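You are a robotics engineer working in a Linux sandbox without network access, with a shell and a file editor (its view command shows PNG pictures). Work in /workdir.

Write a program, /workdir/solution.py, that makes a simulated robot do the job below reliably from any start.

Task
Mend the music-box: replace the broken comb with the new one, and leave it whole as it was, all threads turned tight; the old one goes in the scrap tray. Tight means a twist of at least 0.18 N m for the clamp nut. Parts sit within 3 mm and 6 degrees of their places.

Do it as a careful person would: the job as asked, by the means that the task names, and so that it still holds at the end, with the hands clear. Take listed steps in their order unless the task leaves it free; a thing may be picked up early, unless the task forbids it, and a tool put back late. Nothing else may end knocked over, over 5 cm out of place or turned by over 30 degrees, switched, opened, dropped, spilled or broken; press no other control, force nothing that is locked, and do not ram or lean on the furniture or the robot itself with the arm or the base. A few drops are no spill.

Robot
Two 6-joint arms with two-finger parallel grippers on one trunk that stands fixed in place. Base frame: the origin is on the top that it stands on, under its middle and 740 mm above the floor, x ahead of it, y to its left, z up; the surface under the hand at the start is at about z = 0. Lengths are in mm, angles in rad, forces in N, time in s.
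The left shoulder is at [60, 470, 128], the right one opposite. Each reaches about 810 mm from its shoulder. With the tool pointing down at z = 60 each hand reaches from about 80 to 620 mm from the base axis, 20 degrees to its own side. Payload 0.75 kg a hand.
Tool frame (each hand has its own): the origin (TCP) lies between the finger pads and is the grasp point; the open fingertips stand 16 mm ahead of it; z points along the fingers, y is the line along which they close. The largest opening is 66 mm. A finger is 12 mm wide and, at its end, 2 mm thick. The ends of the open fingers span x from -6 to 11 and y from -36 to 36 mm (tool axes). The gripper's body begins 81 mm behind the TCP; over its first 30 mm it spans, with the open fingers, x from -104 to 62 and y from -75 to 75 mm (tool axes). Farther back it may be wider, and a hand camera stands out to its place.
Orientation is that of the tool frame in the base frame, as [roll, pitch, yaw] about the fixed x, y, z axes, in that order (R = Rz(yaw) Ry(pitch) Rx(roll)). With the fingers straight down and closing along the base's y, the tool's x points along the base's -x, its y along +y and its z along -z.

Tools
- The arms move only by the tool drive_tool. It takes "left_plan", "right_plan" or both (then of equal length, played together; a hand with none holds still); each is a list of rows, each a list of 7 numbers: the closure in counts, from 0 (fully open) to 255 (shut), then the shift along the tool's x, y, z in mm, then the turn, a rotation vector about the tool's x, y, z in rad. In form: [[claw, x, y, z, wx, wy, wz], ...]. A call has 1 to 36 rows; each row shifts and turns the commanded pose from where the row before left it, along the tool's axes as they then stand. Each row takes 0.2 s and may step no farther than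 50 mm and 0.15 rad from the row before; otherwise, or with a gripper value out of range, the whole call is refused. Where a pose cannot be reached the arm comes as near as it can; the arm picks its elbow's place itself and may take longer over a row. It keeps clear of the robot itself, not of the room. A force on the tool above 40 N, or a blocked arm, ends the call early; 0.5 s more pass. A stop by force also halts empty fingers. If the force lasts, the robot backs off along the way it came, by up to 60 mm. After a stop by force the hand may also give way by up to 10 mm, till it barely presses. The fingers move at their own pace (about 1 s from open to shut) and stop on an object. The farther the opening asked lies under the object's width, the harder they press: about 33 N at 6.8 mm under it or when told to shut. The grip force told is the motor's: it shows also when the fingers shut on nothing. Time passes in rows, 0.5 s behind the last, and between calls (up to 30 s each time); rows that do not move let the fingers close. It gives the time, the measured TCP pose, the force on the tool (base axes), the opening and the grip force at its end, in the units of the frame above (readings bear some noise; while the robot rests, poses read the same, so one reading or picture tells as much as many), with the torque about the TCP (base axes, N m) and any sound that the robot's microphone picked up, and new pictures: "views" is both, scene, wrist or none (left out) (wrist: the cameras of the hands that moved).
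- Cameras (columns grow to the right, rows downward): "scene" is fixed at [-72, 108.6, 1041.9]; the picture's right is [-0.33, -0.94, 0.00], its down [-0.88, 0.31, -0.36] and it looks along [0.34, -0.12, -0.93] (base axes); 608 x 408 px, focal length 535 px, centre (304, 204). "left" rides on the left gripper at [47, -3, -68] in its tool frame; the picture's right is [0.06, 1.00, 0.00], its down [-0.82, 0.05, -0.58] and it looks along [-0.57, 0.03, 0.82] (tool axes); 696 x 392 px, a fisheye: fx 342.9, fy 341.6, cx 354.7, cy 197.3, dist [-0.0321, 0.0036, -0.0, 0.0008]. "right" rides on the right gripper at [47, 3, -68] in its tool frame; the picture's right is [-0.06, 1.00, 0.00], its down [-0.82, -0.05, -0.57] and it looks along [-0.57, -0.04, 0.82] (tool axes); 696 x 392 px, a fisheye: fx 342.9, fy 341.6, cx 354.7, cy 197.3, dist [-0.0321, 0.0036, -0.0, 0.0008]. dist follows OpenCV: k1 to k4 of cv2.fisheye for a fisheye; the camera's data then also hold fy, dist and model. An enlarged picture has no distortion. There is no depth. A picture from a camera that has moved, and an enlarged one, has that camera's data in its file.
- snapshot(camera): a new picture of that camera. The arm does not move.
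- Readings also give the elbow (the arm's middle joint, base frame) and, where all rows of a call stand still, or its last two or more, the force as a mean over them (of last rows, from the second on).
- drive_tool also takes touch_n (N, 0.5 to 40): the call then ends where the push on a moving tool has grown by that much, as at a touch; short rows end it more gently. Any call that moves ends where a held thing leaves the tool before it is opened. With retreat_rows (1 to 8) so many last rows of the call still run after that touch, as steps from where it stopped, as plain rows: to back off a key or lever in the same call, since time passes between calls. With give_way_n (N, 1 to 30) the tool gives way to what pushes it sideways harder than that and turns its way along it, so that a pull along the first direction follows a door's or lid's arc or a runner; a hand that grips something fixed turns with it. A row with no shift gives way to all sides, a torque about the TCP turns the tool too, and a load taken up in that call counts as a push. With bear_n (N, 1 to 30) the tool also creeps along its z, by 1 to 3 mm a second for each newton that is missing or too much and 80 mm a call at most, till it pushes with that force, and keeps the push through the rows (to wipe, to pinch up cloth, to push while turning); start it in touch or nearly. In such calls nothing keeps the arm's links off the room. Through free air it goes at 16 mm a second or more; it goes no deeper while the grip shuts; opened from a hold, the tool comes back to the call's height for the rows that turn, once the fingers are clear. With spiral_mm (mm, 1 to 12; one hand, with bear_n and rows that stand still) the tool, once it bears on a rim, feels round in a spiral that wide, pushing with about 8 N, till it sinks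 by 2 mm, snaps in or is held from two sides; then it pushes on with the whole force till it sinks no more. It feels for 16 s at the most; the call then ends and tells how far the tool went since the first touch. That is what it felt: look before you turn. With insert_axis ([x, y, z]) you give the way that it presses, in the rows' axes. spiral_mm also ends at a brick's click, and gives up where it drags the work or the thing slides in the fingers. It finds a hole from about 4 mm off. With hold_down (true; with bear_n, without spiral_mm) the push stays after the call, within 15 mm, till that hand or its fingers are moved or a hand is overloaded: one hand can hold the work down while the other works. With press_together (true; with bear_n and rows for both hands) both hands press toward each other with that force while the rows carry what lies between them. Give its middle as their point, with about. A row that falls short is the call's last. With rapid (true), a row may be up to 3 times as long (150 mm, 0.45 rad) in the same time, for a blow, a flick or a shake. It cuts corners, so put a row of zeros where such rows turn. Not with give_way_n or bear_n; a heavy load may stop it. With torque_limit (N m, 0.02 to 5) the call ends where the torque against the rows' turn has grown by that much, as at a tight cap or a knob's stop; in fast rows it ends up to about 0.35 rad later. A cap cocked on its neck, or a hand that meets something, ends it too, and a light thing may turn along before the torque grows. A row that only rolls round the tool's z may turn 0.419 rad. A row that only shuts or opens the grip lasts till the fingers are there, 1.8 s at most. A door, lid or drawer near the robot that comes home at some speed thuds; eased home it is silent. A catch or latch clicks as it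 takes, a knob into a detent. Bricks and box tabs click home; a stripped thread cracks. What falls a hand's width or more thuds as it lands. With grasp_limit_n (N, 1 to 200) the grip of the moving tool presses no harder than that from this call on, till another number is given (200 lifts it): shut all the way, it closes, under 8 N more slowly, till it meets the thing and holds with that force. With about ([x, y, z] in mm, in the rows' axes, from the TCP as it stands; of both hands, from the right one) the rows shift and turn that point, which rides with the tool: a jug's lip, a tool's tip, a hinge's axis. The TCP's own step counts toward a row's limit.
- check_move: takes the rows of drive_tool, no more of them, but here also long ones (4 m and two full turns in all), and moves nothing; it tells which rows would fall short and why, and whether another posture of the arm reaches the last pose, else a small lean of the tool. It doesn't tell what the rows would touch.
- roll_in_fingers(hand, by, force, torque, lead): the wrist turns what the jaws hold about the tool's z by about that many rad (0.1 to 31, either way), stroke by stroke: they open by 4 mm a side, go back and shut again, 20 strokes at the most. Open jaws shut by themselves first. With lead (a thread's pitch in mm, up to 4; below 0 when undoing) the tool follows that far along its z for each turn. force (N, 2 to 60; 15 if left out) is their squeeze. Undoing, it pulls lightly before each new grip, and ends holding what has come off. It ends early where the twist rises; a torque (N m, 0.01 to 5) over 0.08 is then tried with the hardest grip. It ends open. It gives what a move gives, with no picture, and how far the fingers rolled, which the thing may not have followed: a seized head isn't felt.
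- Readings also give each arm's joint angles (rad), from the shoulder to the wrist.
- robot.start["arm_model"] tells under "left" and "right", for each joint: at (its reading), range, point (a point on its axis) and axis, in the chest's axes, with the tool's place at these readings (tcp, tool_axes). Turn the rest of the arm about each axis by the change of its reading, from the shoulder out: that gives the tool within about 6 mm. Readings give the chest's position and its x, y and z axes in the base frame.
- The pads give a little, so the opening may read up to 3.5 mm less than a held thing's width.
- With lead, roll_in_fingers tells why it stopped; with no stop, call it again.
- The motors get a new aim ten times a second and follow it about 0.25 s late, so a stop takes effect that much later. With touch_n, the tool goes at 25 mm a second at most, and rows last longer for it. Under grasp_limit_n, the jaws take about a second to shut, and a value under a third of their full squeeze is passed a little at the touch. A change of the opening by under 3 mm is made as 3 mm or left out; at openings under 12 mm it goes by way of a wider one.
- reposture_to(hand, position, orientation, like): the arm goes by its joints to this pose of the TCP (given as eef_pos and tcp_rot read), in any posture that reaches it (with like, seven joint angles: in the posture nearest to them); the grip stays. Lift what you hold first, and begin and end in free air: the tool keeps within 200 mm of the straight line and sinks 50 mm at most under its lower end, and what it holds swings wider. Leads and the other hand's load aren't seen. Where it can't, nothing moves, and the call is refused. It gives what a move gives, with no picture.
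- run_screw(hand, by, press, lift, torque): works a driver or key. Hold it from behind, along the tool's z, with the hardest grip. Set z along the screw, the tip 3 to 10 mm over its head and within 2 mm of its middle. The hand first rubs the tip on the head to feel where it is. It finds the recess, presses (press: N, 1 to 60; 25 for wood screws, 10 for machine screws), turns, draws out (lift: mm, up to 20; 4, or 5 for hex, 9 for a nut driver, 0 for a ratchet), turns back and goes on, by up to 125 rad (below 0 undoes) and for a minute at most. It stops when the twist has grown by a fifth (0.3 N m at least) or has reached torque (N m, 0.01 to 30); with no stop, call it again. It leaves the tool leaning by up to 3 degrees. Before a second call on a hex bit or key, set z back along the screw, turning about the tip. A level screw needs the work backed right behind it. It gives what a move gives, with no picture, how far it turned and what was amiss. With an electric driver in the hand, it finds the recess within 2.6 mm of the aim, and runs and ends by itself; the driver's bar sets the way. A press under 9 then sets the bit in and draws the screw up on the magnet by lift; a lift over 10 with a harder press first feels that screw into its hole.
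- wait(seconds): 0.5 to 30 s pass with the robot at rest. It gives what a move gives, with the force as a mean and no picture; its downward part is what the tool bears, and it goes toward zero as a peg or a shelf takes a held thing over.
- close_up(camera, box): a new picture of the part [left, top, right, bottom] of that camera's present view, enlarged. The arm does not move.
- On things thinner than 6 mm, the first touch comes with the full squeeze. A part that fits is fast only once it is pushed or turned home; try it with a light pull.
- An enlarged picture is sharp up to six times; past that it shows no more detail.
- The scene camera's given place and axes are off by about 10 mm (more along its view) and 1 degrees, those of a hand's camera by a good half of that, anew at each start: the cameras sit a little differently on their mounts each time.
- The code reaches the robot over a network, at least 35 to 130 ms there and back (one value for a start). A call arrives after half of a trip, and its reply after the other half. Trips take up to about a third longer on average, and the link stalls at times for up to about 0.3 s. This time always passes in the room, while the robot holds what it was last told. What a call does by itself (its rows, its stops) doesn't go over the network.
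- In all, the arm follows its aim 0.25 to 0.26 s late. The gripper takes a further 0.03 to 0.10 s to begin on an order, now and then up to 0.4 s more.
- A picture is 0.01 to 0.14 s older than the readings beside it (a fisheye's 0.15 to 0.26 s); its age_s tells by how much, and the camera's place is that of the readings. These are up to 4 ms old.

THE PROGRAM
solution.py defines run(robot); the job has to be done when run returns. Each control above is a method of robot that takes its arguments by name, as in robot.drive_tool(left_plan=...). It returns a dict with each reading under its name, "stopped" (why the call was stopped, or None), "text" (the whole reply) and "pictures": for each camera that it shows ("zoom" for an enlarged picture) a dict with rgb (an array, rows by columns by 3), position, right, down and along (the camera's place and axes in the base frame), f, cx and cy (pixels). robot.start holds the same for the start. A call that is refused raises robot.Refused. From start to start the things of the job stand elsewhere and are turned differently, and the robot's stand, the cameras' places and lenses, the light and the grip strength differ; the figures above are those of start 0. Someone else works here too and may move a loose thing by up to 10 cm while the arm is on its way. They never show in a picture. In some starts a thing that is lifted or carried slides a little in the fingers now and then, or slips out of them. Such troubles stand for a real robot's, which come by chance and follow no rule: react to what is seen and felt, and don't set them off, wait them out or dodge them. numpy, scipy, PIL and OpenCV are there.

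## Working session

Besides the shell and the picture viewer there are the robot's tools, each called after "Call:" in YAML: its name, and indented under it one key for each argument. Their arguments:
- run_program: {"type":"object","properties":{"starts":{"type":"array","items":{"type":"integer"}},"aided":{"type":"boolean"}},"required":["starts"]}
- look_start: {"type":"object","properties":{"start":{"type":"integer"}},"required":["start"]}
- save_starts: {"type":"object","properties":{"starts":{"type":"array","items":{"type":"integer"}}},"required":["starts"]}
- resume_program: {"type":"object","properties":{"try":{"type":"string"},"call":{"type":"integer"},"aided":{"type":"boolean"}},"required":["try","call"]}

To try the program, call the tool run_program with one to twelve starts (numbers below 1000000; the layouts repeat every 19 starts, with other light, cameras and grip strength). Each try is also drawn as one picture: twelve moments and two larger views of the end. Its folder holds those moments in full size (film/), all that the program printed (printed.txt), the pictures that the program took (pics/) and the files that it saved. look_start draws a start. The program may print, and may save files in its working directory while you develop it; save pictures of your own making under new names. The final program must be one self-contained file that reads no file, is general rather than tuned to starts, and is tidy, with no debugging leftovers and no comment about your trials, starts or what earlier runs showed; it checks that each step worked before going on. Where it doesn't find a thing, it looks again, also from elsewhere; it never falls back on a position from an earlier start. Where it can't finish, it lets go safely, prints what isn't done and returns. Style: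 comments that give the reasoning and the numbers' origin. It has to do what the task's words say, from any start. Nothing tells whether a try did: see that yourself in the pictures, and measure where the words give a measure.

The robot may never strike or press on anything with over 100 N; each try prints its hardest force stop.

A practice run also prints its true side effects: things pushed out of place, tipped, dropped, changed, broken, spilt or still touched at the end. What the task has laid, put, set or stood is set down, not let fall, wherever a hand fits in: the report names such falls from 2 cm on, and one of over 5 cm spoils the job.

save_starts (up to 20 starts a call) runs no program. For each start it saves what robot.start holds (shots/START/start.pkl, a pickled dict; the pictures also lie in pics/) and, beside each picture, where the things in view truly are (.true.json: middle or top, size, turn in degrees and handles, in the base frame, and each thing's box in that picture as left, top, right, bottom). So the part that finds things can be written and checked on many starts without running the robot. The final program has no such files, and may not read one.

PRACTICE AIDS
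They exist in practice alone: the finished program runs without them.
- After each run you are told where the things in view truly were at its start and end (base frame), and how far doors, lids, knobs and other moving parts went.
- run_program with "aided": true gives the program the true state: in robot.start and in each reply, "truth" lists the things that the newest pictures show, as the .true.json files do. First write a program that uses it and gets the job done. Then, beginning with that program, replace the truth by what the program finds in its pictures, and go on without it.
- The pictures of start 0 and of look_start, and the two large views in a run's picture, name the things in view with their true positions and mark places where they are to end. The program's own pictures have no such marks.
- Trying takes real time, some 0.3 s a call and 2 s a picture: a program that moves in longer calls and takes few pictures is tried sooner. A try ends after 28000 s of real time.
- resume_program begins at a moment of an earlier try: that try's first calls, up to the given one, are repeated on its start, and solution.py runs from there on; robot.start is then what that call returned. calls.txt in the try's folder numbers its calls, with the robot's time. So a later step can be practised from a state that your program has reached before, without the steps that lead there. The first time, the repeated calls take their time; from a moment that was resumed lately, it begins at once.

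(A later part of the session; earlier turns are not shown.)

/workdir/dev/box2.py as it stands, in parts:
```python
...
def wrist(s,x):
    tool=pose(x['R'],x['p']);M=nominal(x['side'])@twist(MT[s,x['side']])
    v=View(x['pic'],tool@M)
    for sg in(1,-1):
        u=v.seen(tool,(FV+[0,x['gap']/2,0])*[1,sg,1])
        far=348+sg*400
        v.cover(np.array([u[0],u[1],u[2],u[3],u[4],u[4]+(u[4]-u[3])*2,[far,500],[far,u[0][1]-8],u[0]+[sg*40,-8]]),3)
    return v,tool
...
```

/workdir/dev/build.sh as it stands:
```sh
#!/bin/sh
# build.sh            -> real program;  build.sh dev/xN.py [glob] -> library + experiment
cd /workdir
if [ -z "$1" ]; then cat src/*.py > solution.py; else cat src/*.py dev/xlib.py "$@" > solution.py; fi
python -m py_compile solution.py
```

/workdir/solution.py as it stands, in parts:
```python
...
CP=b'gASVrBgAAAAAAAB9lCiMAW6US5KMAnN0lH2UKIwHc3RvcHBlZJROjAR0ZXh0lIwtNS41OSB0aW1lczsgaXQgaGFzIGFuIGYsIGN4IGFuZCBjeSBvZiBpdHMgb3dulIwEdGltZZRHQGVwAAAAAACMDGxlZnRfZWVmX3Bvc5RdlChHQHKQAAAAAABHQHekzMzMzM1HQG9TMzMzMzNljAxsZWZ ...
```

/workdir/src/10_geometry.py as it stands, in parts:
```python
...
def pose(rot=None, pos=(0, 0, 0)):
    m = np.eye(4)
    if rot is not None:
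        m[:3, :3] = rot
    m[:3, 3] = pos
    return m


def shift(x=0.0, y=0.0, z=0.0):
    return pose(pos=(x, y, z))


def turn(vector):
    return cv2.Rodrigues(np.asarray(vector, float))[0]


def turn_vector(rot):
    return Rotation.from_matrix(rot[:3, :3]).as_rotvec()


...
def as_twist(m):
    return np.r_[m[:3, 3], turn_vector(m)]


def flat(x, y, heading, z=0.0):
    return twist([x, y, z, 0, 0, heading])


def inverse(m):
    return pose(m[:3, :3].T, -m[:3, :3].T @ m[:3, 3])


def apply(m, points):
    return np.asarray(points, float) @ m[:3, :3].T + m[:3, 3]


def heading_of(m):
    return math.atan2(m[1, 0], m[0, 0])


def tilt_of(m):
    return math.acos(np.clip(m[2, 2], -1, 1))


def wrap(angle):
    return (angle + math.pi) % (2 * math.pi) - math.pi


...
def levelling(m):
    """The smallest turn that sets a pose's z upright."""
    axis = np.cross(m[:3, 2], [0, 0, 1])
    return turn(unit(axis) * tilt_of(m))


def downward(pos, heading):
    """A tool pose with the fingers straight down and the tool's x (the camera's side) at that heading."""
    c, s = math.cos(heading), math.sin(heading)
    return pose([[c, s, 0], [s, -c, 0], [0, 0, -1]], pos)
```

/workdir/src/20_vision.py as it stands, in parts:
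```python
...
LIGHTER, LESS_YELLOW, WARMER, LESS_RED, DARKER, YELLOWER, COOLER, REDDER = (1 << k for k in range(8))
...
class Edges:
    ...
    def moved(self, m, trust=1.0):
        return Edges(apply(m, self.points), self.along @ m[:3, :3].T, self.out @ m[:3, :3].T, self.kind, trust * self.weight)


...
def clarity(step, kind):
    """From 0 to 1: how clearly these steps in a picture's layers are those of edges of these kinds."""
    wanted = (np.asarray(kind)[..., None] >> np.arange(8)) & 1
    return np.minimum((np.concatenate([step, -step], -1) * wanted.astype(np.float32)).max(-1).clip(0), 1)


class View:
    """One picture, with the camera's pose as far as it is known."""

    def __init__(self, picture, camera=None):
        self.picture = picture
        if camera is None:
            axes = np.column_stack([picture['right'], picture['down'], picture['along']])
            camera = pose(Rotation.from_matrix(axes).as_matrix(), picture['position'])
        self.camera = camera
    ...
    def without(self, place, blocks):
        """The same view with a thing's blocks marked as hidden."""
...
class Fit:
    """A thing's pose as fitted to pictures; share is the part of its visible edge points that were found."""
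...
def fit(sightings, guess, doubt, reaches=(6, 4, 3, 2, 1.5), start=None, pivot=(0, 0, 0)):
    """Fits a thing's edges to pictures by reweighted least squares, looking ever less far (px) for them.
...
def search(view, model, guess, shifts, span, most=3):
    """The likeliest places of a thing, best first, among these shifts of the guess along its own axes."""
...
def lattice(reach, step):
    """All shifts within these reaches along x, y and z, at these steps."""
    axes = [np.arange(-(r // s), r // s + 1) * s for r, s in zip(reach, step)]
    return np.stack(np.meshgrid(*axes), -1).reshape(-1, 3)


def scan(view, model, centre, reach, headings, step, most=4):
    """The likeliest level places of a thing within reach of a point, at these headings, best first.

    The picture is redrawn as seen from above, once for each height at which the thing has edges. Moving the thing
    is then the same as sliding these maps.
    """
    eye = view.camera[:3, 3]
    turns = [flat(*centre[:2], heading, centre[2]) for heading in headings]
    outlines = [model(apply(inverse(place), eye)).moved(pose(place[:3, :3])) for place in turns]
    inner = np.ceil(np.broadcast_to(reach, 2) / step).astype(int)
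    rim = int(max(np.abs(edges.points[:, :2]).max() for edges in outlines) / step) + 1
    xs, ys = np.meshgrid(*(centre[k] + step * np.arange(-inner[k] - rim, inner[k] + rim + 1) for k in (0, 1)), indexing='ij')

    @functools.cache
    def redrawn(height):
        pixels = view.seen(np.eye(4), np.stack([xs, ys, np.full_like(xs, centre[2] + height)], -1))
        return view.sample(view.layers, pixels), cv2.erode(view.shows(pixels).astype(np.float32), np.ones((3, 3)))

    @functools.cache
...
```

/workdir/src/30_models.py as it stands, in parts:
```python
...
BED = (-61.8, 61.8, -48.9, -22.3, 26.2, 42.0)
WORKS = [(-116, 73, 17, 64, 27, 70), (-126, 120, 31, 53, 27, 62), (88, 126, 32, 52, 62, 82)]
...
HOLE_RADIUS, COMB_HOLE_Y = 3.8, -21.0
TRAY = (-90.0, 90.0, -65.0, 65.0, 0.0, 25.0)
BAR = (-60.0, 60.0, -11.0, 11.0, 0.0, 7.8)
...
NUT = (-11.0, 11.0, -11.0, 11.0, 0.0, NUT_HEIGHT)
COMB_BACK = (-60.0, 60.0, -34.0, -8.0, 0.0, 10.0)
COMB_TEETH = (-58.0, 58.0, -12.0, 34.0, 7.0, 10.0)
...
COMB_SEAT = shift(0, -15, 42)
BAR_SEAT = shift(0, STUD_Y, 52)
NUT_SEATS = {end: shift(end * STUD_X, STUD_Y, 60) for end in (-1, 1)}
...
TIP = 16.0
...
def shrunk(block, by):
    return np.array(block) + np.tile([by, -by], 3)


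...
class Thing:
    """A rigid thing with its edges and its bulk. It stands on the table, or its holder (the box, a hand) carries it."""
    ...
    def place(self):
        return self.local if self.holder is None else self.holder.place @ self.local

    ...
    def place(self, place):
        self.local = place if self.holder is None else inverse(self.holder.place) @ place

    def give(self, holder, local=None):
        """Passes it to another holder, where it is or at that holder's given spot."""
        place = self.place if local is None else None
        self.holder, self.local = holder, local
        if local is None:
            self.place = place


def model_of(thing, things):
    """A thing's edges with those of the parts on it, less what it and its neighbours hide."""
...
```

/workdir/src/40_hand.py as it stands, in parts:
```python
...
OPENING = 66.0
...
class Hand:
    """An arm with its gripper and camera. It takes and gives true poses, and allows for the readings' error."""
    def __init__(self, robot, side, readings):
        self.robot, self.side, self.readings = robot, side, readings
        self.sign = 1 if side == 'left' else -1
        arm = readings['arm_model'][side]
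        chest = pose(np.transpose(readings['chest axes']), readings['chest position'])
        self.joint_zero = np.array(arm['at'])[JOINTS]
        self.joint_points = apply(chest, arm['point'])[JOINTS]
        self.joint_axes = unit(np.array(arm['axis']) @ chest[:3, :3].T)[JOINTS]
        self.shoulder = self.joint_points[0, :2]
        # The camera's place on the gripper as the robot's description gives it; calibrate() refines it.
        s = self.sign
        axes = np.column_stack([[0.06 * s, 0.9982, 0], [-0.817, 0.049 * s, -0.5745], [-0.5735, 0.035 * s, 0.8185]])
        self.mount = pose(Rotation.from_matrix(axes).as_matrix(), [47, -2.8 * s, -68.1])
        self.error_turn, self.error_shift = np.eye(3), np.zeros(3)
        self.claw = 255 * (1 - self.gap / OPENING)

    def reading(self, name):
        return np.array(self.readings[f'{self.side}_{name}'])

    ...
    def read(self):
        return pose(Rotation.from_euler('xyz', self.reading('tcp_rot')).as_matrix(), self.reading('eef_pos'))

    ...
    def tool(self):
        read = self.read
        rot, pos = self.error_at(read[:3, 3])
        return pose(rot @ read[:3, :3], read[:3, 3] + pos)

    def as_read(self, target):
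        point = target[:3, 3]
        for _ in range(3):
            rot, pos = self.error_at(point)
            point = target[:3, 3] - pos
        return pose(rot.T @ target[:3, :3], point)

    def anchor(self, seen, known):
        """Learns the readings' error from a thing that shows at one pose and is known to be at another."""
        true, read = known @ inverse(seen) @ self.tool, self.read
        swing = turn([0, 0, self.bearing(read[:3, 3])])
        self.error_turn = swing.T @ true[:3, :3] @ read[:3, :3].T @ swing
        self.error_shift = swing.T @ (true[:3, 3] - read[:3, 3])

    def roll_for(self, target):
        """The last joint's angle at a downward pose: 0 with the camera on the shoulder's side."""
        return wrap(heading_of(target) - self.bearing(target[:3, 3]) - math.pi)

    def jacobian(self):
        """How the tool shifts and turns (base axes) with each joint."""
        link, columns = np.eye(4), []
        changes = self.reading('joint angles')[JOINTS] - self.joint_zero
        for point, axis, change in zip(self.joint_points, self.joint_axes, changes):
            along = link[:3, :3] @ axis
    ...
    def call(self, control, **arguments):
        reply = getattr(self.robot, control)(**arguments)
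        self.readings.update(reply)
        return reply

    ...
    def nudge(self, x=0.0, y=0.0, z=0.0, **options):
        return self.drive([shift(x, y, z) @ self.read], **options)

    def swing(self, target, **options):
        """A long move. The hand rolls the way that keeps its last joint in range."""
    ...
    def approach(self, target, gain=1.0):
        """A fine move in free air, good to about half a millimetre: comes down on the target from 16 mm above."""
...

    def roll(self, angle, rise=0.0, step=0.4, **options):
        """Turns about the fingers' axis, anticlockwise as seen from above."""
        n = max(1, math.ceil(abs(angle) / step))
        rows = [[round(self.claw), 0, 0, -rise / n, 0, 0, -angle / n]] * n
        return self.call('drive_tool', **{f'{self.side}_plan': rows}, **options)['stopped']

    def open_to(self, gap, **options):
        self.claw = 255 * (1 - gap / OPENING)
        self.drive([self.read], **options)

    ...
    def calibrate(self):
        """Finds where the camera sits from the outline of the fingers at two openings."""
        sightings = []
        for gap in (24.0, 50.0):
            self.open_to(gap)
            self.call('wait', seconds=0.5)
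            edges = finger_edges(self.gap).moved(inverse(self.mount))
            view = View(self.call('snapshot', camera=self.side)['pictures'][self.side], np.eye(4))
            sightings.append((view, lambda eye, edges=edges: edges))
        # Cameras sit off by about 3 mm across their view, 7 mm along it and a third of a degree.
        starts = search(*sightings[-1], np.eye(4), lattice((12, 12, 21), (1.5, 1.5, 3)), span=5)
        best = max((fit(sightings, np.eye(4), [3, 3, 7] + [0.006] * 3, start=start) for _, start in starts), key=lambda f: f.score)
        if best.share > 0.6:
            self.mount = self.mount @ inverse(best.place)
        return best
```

```bash
cd /workdir && python - <<'E'
s=open('src/20_vision.py').read()
a=s.index('    wanted = (np.asarray(kind)');b=s.index('class View:')
s=s[:a]+'''    best = np.zeros(step.shape[:-1], np.float32)
    for k in range(8):
        wanted = kind & (1 << k) > 0
        if np.any(wanted):
            best = np.maximum(best, step[..., k % 4] * np.float32(wanted if k < 4 else -1 * wanted))
    return np.minimum(best, 1)


'''+s[b:]
s=s.replace('''    outlines = [model(apply(inverse(place), eye)).moved(pose(place[:3, :3])) for place in turns]
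''','''    outlines = [model(apply(inverse(place), eye)).moved(pose(place[:3, :3])) for place in turns]
    outlines = [edges[::len(edges) // 200 + 1] for edges in outlines]
''')
open('src/20_vision.py','w').write(s)

h=open('src/40_hand.py').read()
h=h.replace('''        self.claw = 255 * (1 - self.gap / OPENING)

    def reading''','''        self.claw = 255 * (1 - self.gap / OPENING)
        self.anchored_at, self.calibrated = None, False

    def reading''')
h=h.replace('''    def as_read(self''','''    place = tool

    def as_read(self''')
h=h.replace('''        self.error_shift = swing.T @ (true[:3, 3] - read[:3, 3])
''','''        self.error_shift = swing.T @ (true[:3, 3] - read[:3, 3])
        self.anchored_at = read

    def doubt(self):
        """How far the tool may be from where it is thought to be (mm, rad): this grows with the way since the last anchor."""
        if self.anchored_at is None:
            return 12.0, 0.06
        way = as_twist(inverse(self.anchored_at) @ self.read)
        way = np.linalg.norm(way[:3]) + 60 * np.linalg.norm(way[3:])
        return min(0.8 + 0.04 * way, 8.0), min(0.008 + 0.00015 * way, 0.035)
''')
h=h.replace('''    def roll(self, angle''','''    def sink(self, height):
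        """Goes straight down to that height of the TCP. The arm trails its aim, so what is left is made up in further steps."""
        for _ in range(4):
            left = self.tool[2, 3] - height
            if left < 0.6:
                break
            self.nudge(z=-left, step=3)

    def roll(self, angle''')
h=h.replace('''        if best.share > 0.6:
            self.mount = self.mount @ inverse(best.place)
        return best''','''        if best.share > 0.6:
            self.mount, self.calibrated = self.mount @ inverse(best.place), True''')
open('src/40_hand.py','w').write(h)
E
cat > src/50_sight.py <<'E'


# ---------------------------------------------------------------- keeping track of the things

class Trouble(Exception):
    """A step did not work out."""


# The part of the table that the arms serve, as its middle and its reach along x and y.
TABLE_MIDDLE, TABLE_REACH = np.array([300.0, 0.0, 0.0]), (220, 520)
# Right fits find 60 to 95 % of a thing's edges, wrong ones under half.
SURE = 0.55


class World:
    """What is known of the things, and the ways to look at them."""

    def __init__(self, robot):
        readings = dict(robot.start)
        self.left, self.right = self.hands = [Hand(robot, side, readings) for side in ('left', 'right')]
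        self.box = Thing('music-box', box_edges, [BED, *WORKS])
        self.tray = Thing('scrap tray', tray_edges, [TRAY])
        self.old = Thing('broken comb', functools.partial(comb_edges, LESS_RED | DARKER), [COMB_BACK, COMB_TEETH])
        self.new = Thing('new comb', functools.partial(comb_edges, WARMER | DARKER), [COMB_BACK, COMB_TEETH])
        self.bar = Thing('clamp bar', bar_edges, [BAR])
        self.nuts = {end: Thing('clamp nut', nut_edges, [NUT]) for end in (-1, 1)}
        self.things = [self.box, self.tray, self.old, self.new, self.bar, *self.nuts.values()]
        self.old.give(self.box, COMB_SEAT)
        self.bar.give(self.box, BAR_SEAT)
        for end, nut in self.nuts.items():
            nut.give(self.box, NUT_SEATS[end])

    def model(self, thing):
        return model_of(thing, self.things)

    def load(self, hand):
        return next((thing for thing in self.things if thing.holder is hand), None)

    def sweep(self, view, thing, centre, reach, headings, step, doubt):
        """Fits of a thing at the likeliest places in a wide area, best first."""
        sightings = [(view, self.model(thing))]
        starts = scan(*sightings[0], centre, reach, headings, step, most=6)
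        return sorted((fit(sightings, start, doubt, (8, 6, 4, 3, 2, 1.5)) for _, start in starts), key=lambda f: -f.score)

    def survey(self, things):
        """Looks for things on the table in the scene camera's picture. What it shows is a hint, some 20 mm off."""
        view = View(self.left.call('snapshot', camera='scene')['pictures']['scene'])
        for thing in things:
            best = self.sweep(view, thing, TABLE_MIDDLE, TABLE_REACH, np.radians(range(0, 360, 6)), 3.0, [20, 20, 8, 0.015, 0.015, 0.1])[0]
            if best.score > SURE:
                thing.place = flat(*best.place[:2, 3], heading_of(best.place))

    def look(self, hand):
        """A picture from a hand's camera. Measures what the hand holds, and masks it."""
        view = hand.look()
        part = self.load(hand)
        if part is None:
            return view
        sightings, guess = [(view, self.model(part))], part.place
        starts = [guess] + [start for _, start in search(*sightings[0], guess, lattice((6, 2, 6), (1, 1, 1)), span=2, most=2)]
        pivot = apply(inverse(part.local), [0, 0, TIP - 5])
        best = max((fit(sightings, guess, [3, 1.5, 3, 0.015, 0.06, 0.03], (8, 6, 4, 3, 2, 1.5), start, pivot) for start in starts), key=lambda f: f.score)
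        self.held_fit = best
        if best.score > 0.4:
            part.place = best.place
        return view.without(part.place, [shrunk(block, -1.5) for block in part.blocks])

    def see(self, hand, thing, view=None):
        """Fits a thing on the table to a hand's picture, first where it is expected and then all round there.

        The thing stands level and on the table, which tells the readings' error in tilt and height.
        """
        view = view or self.look(hand)
        guess, sightings = thing.place, [(view, self.model(thing))]
        far, askew = hand.doubt()
        best = Fit(guess)
        if hand.anchored_at is not None:
            starts = search(*sightings[0], guess, lattice([2 * far, 2 * far, far], [far / 3] * 3), span=3, most=2)
            pivot = apply(inverse(guess), hand.tool[:3, 3])
            best = max((fit(sightings, guess, [far] * 3 + [askew, askew, askew + 0.01], (8, 6, 4, 3, 2, 1.5), start, pivot)
                        for start in [guess] + [start for _, start in starts]), key=lambda f: f.score)
        if best.score < SURE + 0.1:
            headings = heading_of(guess) + np.radians(range(0, 360, 5))
            best = max(best, self.sweep(view, thing, guess[:3, 3], 130, headings, 3.0, [20, 20, 12, askew, askew, 0.1])[0], key=lambda f: f.score)
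        self.last_fit = best
        if best.score < SURE or tilt_of(best.place) > 0.2:
            return False
        rot = levelling(best.place)
        turned = wrap(heading_of(guess) - heading_of(best.place))
        if hand.anchored_at is None and abs(turned) < 0.15:
            # The scene camera's headings are good to a degree or two, better than those of a wrist.
            rot = turn([0, 0, turned]) @ rot
        tcp = hand.tool[:3, 3]
        known = shift(*tcp) @ pose(rot) @ shift(*-tcp) @ best.place
        known[2, 3] = 0
        hand.anchor(best.place, known)
        thing.place = known
        return True
E
cat > dev/xlib.py <<'E'

import pickle,sys
np.set_printoptions(precision=2,suppress=True,linewidth=220)
def things(r):
    d={}
    for t in r.get('truth',[]): d.setdefault(t['name'],[]).append(t)
    return d
def true_place(T,name,k=0):
    t=T[name][k];return flat(t['centre'][0],t['centre'][1],math.radians(t['yaw']),t['foot_top_z'][0])
def six(m): return np.r_[m[:3,3],turn_vector(m)*57.3]
def diff(a,b): return np.r_[a[:3,3]-b[:3,3],turn_vector(a[:3,:3]@b[:3,:3].T)*57.3]
LOG=open('log.txt','w')
def log(*a): print(*a,file=LOG,flush=True)
def say(h,tag,p=log):
    p(f"{tag} t={h.readings['time']} tool={h.tool[:3,3]} F={h.reading('force')} T={h.reading('wrist_torque')} gap={h.gap} gf={h.reading('grasp_force')} stop={h.readings['stopped']}")
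META=[]
def dump(): pickle.dump(META,open('meta.pkl','wb'))
def state(w):
    who=lambda x: None if x is None else x.side if isinstance(x,Hand) else 'box'
    return [(who(t.holder),t.local) for t in w.things]
def restore(w,st):
    for t,(h,l) in zip(w.things,st): t.holder={None:None,'box':w.box,'left':w.left,'right':w.right}[h];t.local=l
class Counted:
    def __init__(s,robot,n=0): s.r=robot;s.n=n;s.start=robot.start;s.Refused=robot.Refused
    def __getattr__(s,k):
        f=getattr(s.r,k)
        def g(**a):
            s.n+=1;r=f(**a)
            extra=[l for l in r['text'].split('\n') if l and not l.startswith(('left_','right_','time','chest','left joints','right joints','Picture','picture'))]
            if k not in('snapshot','close_up') and extra: log('   [%d %s]'%(s.n,k),' | '.join(extra)[:400])
            return r
        return g
def checkpoint(name,w,**extra):
    r=w.left.robot
    d=dict(n=r.n,st={k:v for k,v in w.left.readings.items() if k!='pictures'},hands=[{k:v for k,v in vars(h).items() if k not in('robot','readings')} for h in w.hands],things=state(w),extra=extra)
    pickle.dump(d,open(f'cp_{name}.pkl','wb'));log('CHECKPOINT',name,r.n);dump()
def begin(robot,cls):
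    if 'CP' in globals():
        import base64;d=pickle.loads(base64.b64decode(CP));robot=Counted(robot,d['n']);st=d['st'];st.update(robot.start);robot.start=st
        w=cls(robot);restore(w,d['things'])
        for h,v in zip(w.hands,d['hands']):vars(h).update(v)
        return w,d['extra']
    return cls(Counted(robot)),{}
def tr(h,*names,p=log):
    p('   truth',[(t['name'],t['centre'],t['yaw'],t['tilt']) for t in h.readings.get('truth',[]) if any(n in t['name'] for n in names) and 'centre' in t])
_hlook=Hand.look
def _l(h):
    v=_hlook(h);META.append(dict(n=h.robot.n,side=h.side,pic=v.picture,camera=v.camera,clear=np.packbits(v.clear),tool=h.tool,read=h.read,mount=h.mount,gap=h.gap,truth=h.readings.get('truth'),fits=[]));return v
Hand.look=_l
_wlook=World.look
def _wl(w,h):
    v=_wlook(w,h);META[-1]['things']=state(w);p=w.load(h)
    if p is not None:
        f=w.held_fit;META[-1]['fits'].append((w.things.index(p),f.place,f.score))
        log(f'  #{len(META)-1} held {p.name} {f.score:.2f} n={f.count}',six(pose(turn([math.pi,0,0]))@p.local),'gap',h.gap)
    return v
World.look=_wl
_see=World.see
def _s(w,h,t,*a,**k):
    g=t.place;t0=h.tool;ok=_see(w,h,t,*a,**k);f=w.last_fit;META[-1]['fits'].append((w.things.index(t),f.place,f.score))
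    log(f'  #{len(META)-1} see {h.side} {t.name} {ok} {f.score:.2f} n={f.count} d={diff(inverse(f.place)@t0,inverse(g)@t0)} tcp={(inverse(t.place)@h.tool)[:3,3]} sp={f.spread*[1,1,1,57,57,57]}');return ok
World.see=_s
E
cat > dev/x6.py <<'E'
def comb_grip(end):
    return downward([end*66.0,COMB_HOLE_Y,TIP+.5],0 if end>0 else math.pi)
def run(robot):
    try: go(robot)
    finally: dump()
def go(robot):
    w,X=begin(robot,World);L,R=w.hands;h=R
    T=things(robot.start)
    for a in w.hands: a.swing(downward([360,470*a.sign,250],math.pi))
    w.survey([w.box,w.tray,w.new]);T.update(things(h.readings))
    for t,n in((w.box,'musical box'),(w.tray,'scrap tray'),(w.new,'new comb')):
        print(n,None if t.local is None or n not in T else diff(t.place,true_place(T,n)).round(0))
    h.calibrate();c=w.new
    if 'new comb' in T and (c.local is None or np.linalg.norm(diff(c.place,true_place(T,'new comb'))[:2])>50): c.place=true_place(T,'new comb')
    h.open_to(40)
    end=min((1,-1),key=lambda e:abs(h.roll_for(c.place@comb_grip(e))))
    g=comb_grip(end)
    h.swing(c.place@shift(0,15,130)@g);w.see(h,c)
    h.swing(c.place@shift(end*12,0,50)@g);w.see(h,c)
    for i in range(4):
        t=c.place@shift(end*10,0,14)@g;h.approach(t,1 if i==0 else .7);w.see(h,c);e=diff(h.tool,c.place@shift(end*10,0,14)@g);log('servo',e)
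        if np.hypot(*e[:2])<2 and np.abs(e[3:]).max()<.8:break
    h.sink(TIP+1);say(h,'low');w.see(h,c)
    d=c.place[:3,0]*-end
    for i in range(8):
        h.nudge(*(d*(6 if i==0 else 2.5)),step=1.5);say(h,'slide');w.see(h,c);tr(h,'new')
    h.open_to(0);say(h,'shut',print);c.give(h);w.look(h)
    out=[]
    def m(tag):
        w.look(h);tr(h,'new');out.append((tag,round(float(six(pose(turn([math.pi,0,0]))@c.local)[4]),1),[t['tilt'] for t in things(h.readings).get('new comb',[])],h.gap))
    h.nudge(z=25,step=3);m('up');h.call('wait',seconds=20);m('wait')
    for k in range(2):h.approach(h.tool)
    m('appr');h.nudge(z=30,step=15);h.nudge(y=40,step=20);h.nudge(y=-40,step=20);h.nudge(z=-30,step=15);m('moves')
    h.roll(.3,step=.12);h.roll(-.3,step=.12);m('roll')
    for lim in(28,24,20,17,14,11):
        h.open_to(0,grasp_limit_n=lim);h.call('wait',seconds=2);m((lim,float(h.reading('grasp_force'))))
    print(end,out)
E
dev/build.sh dev/x6.py
```

```text
(no output)
```

Call:
run_program:
  starts: [0,1,5,8,13,17]
  aided: true

```text
start 0: the program ran to its end; ended at 118 s after 78 calls; force stops 2, the hardest at 47 N; side effects: none; picture: runs/015_start0/film.png
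truly, at the start (base frame, mm): musical box middle [203.0, -20.0, 40.0], turned -65.0 degrees; new comb middle [418.0, -257.0, 5.0], turned -79.0 degrees; clamp bar middle [170.0, -35.0, 56.0], turned -65.0 degrees; clamp nut middle [153.0, 3.0, 67.0], turned -65.0 degrees; clamp nut middle [188.0, -73.0, 67.0], turned -65.0 degrees; broken comb middle [190.0, -26.0, 47.0], turned -65.0 degrees; scrap tray inside top [280.0, 303.0, 4.0], turned -104.0 degrees; scrap tray middle [280.0, 303.0, 13.0], turned -104.0 degrees; leaflet middle [610.0, 67.0, 133.0], turned -81.0 degrees
truly, at the end (base frame, mm): musical box middle [203.0, -20.0, 40.0], turned -65.0 degrees; new comb middle [336.0, -250.0, 5.0], turned -81.0 degrees; clamp bar middle [170.0, -35.0, 56.0], turned -65.0 degrees; clamp nut middle [153.0, 3.0, 67.0], turned -65.0 degrees; clamp nut middle [188.0, -73.0, 67.0], turned -65.0 degrees; broken comb middle [190.0, -26.0, 47.0], turned -65.0 degrees; scrap tray inside top [280.0, 303.0, 4.0], turned -104.0 degrees; scrap tray middle [280.0, 303.0, 13.0], turned -104.0 degrees; leaflet middle [610.0, 67.0, 133.0], turned -81.0 degrees
musical box [ 5.  9.  0.  0.  0. -0.]
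scrap tray [ 7.  9.  0.  0.  0. -0.]
new comb [ 0. 12.  0.  0.  0.  0.]
shut t=59.7 tool=[ 361.6  -252.8    27.81] F=[-3.6 -3.1  1.6] T=[-0.17  0.15  0.09] gap=0.0 gf=25.6 stop=None
1 [('up', -0.7, [0], 0.0), ('wait', -0.7, [0], 0.0), ('appr', -0.7, [0], 0.0), ('moves', -0.7, [0], 0.0), ('roll', -0.7, [0], 0.0), ((28, 26.0), -0.7, [0], 0.0), ((24, 25.7), -0.7, [0], 0.0), ((20, 25.4), -0.7, [0], 0.0), ((17, 25.9), -0.7, [0], 0.0), ((14, 25.8), -0.7, [0], 0.0), ((11, 25.9), -0.7, [0], 0.0)]

start 1: the program ran to its end; ended at 110 s after 73 calls; force stops 1, the hardest at 40 N; side effects: none; picture: runs/015_start1/film.png
truly, at the start (base frame, mm): musical box middle [298.0, 88.0, 40.0], turned -119.0 degrees; new comb middle [210.0, -271.0, 5.0], turned -101.0 degrees; clamp bar middle [267.0, 105.0, 56.0], turned -119.0 degrees; clamp nut middle [287.0, 142.0, 67.0], turned -119.0 degrees; clamp nut middle [246.0, 69.0, 67.0], turned -119.0 degrees; broken comb middle [285.0, 95.0, 47.0], turned -119.0 degrees; scrap tray inside top [307.0, 392.0, 4.0], turned -76.0 degrees; scrap tray middle [307.0, 392.0, 13.0], turned -76.0 degrees; leaflet middle [583.0, 95.0, 133.0], turned -93.0 degrees
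truly, at the end (base frame, mm): musical box middle [298.0, 88.0, 40.0], turned -119.0 degrees; new comb middle [210.0, -271.0, 5.0], turned -101.0 degrees; clamp bar middle [267.0, 105.0, 56.0], turned -119.0 degrees; clamp nut middle [287.0, 142.0, 67.0], turned -119.0 degrees; clamp nut middle [246.0, 69.0, 67.0], turned -119.0 degrees; broken comb middle [285.0, 95.0, 47.0], turned -119.0 degrees; scrap tray inside top [307.0, 392.0, 4.0], turned -76.0 degrees; scrap tray middle [307.0, 392.0, 13.0], turned -76.0 degrees
musical box [ 8.  3.  0.  0.  0. -0.]
scrap tray [   8.    7.    0.   -0.   -0. -180.]
new comb [7. 3. 0. 0. 0. 1.]
shut t=50.0 tool=[ 173.6  -327.9    15.62] F=[-2.6 -4.9  2.5] T=[-0.25  0.08  0.05] gap=0.0 gf=25.5 stop=None
1 [('up', 2.0, [0], 0.0), ('wait', 2.0, [0], 0.0), ('appr', 2.0, [0], 0.0), ('moves', 2.0, [0], 0.0), ('roll', 2.0, [0], 0.0), ((28, 25.1), 2.0, [0], 0.0), ((24, 25.1), 2.0, [0], 0.0), ((20, 25.0), 2.0, [0], 0.0), ((17, 25.8), 2.0, [0], 0.0), ((14, 25.2), 2.0, [0], 0.0), ((11, 25.6), 2.0, [0], 0.0)]

start 5: the program ran to its end; ended at 95 s after 72 calls; force stops 1, the hardest at 40 N; side effects: none; picture: runs/015_start5/film.png
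truly, at the start (base frame, mm): musical box middle [268.0, -22.0, 40.0], turned -75.0 degrees; new comb middle [413.0, -294.0, 5.0], turned -124.0 degrees; clamp bar middle [234.0, -31.0, 56.0], turned -75.0 degrees; clamp nut middle [223.0, 9.0, 67.0], turned -75.0 degrees; clamp nut middle [245.0, -72.0, 67.0], turned -75.0 degrees; broken comb middle [254.0, -25.0, 47.0], turned -75.0 degrees; scrap tray inside top [208.0, 303.0, 4.0], turned -80.0 degrees; leaflet middle [560.0, 23.0, 133.0], turned -100.0 degrees; scrap tray middle [208.0, 303.0, 13.0], turned -80.0 degrees
truly, at the end (base frame, mm): musical box middle [268.0, -22.0, 40.0], turned -75.0 degrees; new comb middle [413.0, -294.0, 5.0], turned -124.0 degrees; clamp bar middle [234.0, -31.0, 56.0], turned -75.0 degrees; clamp nut middle [223.0, 9.0, 67.0], turned -75.0 degrees; clamp nut middle [245.0, -72.0, 67.0], turned -75.0 degrees; broken comb middle [254.0, -25.0, 47.0], turned -75.0 degrees; scrap tray inside top [208.0, 303.0, 4.0], turned -80.0 degrees; scrap tray middle [208.0, 303.0, 13.0], turned -80.0 degrees; leaflet middle [560.0, 23.0, 133.0], turned -100.0 degrees
musical box [13.  9.  0.  0.  0.  0.]
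scrap tray [ 15.  10.   0.   0.   0. 180.]
new comb [11. 10.  0.  0.  0. -0.]
shut t=39.0 tool=[ 354.7  -340.     16.81] F=[2.6 0.2 1.5] T=[-0.05  0.17 -0.02] gap=0.0 gf=26.0 stop=None
1 [('up', 1.9, [0], 0.0), ('wait', 1.9, [0], 0.0), ('appr', 1.9, [0], 0.0), ('moves', 1.9, [0], 0.0), ('roll', 1.9, [0], 0.0), ((28, 26.0), 1.9, [0], 0.0), ((24, 26.0), 1.9, [0], 0.0), ((20, 25.9), 1.9, [0], 0.0), ((17, 26.0), 1.9, [0], 0.0), ((14, 25.6), 1.9, [0], 0.0), ((11, 26.0), 1.9, [0], 0.0)]

start 8: the program ran to its end; ended at 98 s after 69 calls; force stops 0; side effects: none; picture: runs/015_start8/film.png
truly, at the start (base frame, mm): musical box middle [263.0, -7.0, 40.0], turned -95.0 degrees; new comb middle [190.0, -283.0, 5.0], turned -45.0 degrees; clamp bar middle [227.0, -4.0, 56.0], turned -95.0 degrees; clamp nut middle [231.0, 38.0, 67.0], turned -95.0 degrees; clamp nut middle [224.0, -46.0, 67.0], turned -95.0 degrees; broken comb middle [249.0, -5.0, 47.0], turned -95.0 degrees; scrap tray inside top [319.0, 322.0, 4.0], turned -65.0 degrees; leaflet middle [547.0, -37.0, 133.0], turned -90.0 degrees; scrap tray middle [319.0, 322.0, 13.0], turned -65.0 degrees
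truly, at the end (base frame, mm): musical box middle [263.0, -7.0, 40.0], turned -95.0 degrees; new comb middle [179.0, -276.0, 5.0], turned -35.0 degrees; clamp bar middle [227.0, -4.0, 56.0], turned -95.0 degrees; clamp nut middle [231.0, 38.0, 67.0], turned -95.0 degrees; clamp nut middle [224.0, -46.0, 67.0], turned -95.0 degrees; broken comb middle [249.0, -5.0, 47.0], turned -95.0 degrees; scrap tray inside top [319.0, 322.0, 4.0], turned -65.0 degrees; scrap tray middle [319.0, 322.0, 13.0], turned -65.0 degrees; leaflet middle [547.0, -37.0, 133.0], turned -90.0 degrees
musical box [-34. -11.   0.   0.   0.   1.]
scrap tray [ -17.   12.    0.   -0.   -0. -179.]
new comb [ 97. 328.   0.   0.   0. 133.]
shut t=38.9 tool=[ 211.1 -334.4   14.1] F=[4.9 0.5 1.8] T=[-0.31  0.18  0.07] gap=25.1 gf=31.7 stop=None
1 [('up', 0.2, [1], 25.1), ('wait', -1.8, [2], 25.1), ('appr', -2.3, [2], 25.1), ('moves', -2.8, [3], 25.1), ('roll', -3.1, [3], 25.1), ((28, 32.3), -3.5, [3], 25.1), ((24, 32.3), -3.7, [4], 25.1), ((20, 25.1), -3.7, [0], 0.0), ((17, 25.1), -3.7, [0], 0.0), ((14, 24.6), -3.7, [0], 0.0), ((11, 24.9), -3.7, [0], 0.0)]

start 13: the program ran to its end; ended at 91 s after 69 calls; force stops 0; side effects: none; picture: runs/015_start13/film.png
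truly, at the start (base frame, mm): musical box middle [230.0, -31.0, 40.0], turned -130.0 degrees; new comb middle [440.0, -271.0, 5.0], turned -174.0 degrees; clamp bar middle [203.0, -8.0, 56.0], turned -130.0 degrees; clamp nut middle [230.0, 24.0, 67.0], turned -130.0 degrees; clamp nut middle [175.0, -40.0, 67.0], turned -130.0 degrees; broken comb middle [219.0, -22.0, 47.0], turned -130.0 degrees; scrap tray inside top [263.0, 297.0, 4.0], turned -121.0 degrees; scrap tray middle [263.0, 297.0, 13.0], turned -121.0 degrees; leaflet middle [618.0, 72.0, 133.0], turned -93.0 degrees
truly, at the end (base frame, mm): musical box middle [230.0, -31.0, 40.0], turned -130.0 degrees; new comb middle [448.0, -270.0, 5.0], turned -171.0 degrees; clamp bar middle [203.0, -8.0, 56.0], turned -130.0 degrees; clamp nut middle [230.0, 24.0, 67.0], turned -130.0 degrees; clamp nut middle [175.0, -40.0, 67.0], turned -130.0 degrees; broken comb middle [219.0, -22.0, 47.0], turned -130.0 degrees; scrap tray inside top [263.0, 297.0, 4.0], turned -121.0 degrees; scrap tray middle [263.0, 297.0, 13.0], turned -121.0 degrees; leaflet middle [618.0, 72.0, 133.0], turned -93.0 degrees
musical box [ 5.  0.  0.  0.  0. -0.]
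scrap tray [   9.    5.    0.   -0.   -0. -180.]
new comb [ 8. -0.  0.  0.  0.  0.]
shut t=35.2 tool=[ 377.4  -252.1    16.36] F=[-7.7 -3.9  7.4] T=[-0.04  0.14  0.  ] gap=0.0 gf=18.8 stop=None
1 [('up', -0.4, [0], 0.0), ('wait', -0.4, [0], 0.0), ('appr', -0.4, [0], 0.0), ('moves', -0.4, [0], 0.0), ('roll', -0.4, [0], 0.0), ((28, 19.1), -0.4, [0], 0.0), ((24, 19.1), -0.4, [0], 0.0), ((20, 19.8), -0.4, [0], 0.0), ((17, 19.6), -0.4, [0], 0.0), ((14, 19.4), -0.4, [0], 0.0), ((11, 19.5), -0.4, [0], 0.0)]

start 17: the program ran to its end; ended at 102 s after 76 calls; force stops 2, the hardest at 40 N; side effects: none; picture: runs/015_start17/film.png
truly, at the start (base frame, mm): musical box middle [247.0, -10.0, 40.0], turned -89.0 degrees; new comb middle [246.0, -274.0, 5.0], turned 30.0 degrees; clamp bar middle [211.0, -10.0, 56.0], turned -89.0 degrees; clamp nut middle [210.0, 32.0, 67.0], turned -89.0 degrees; clamp nut middle [212.0, -52.0, 67.0], turned -89.0 degrees; broken comb middle [232.0, -10.0, 47.0], turned -89.0 degrees; scrap tray inside top [195.0, 287.0, 4.0], turned -118.0 degrees; leaflet middle [481.0, -50.0, 133.0], turned -91.0 degrees; scrap tray middle [195.0, 287.0, 13.0], turned -118.0 degrees
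truly, at the end (base frame, mm): musical box middle [247.0, -10.0, 40.0], turned -89.0 degrees; new comb middle [246.0, -274.0, 5.0], turned 30.0 degrees; clamp bar middle [211.0, -10.0, 56.0], turned -89.0 degrees; clamp nut middle [210.0, 32.0, 67.0], turned -89.0 degrees; clamp nut middle [212.0, -52.0, 67.0], turned -89.0 degrees; broken comb middle [232.0, -10.0, 47.0], turned -89.0 degrees; scrap tray inside top [195.0, 287.0, 4.0], turned -118.0 degrees; scrap tray middle [195.0, 287.0, 13.0], turned -118.0 degrees; leaflet middle [481.0, -50.0, 133.0], turned -91.0 degrees
musical box [8. 5. 0. 0. 0. 1.]
scrap tray [4. 9. 0. 0. 0. 1.]
new comb [ 2. -2.  0.  0.  0.  1.]
shut t=44.6 tool=[ 195.4  -328.1    18.29] F=[-0.8 -1.   0.3] T=[ 0.09 -0.07 -0.06] gap=0.0 gf=23.9 stop=None
-1 [('up', 0.7, [0], 0.0), ('wait', 0.7, [0], 0.0), ('appr', 0.7, [0], 0.0), ('moves', 0.7, [0], 0.0), ('roll', 0.7, [0], 0.0), ((28, 23.9), 0.7, [0], 0.0), ((24, 23.5), 0.7, [0], 0.0), ((20, 23.5), 0.7, [0], 0.0), ((17, 23.0), 0.7, [0], 0.0), ((14, 23.9), 0.7, [0], 0.0), ((11, 23.8), 0.7, [0], 0.0)]
```

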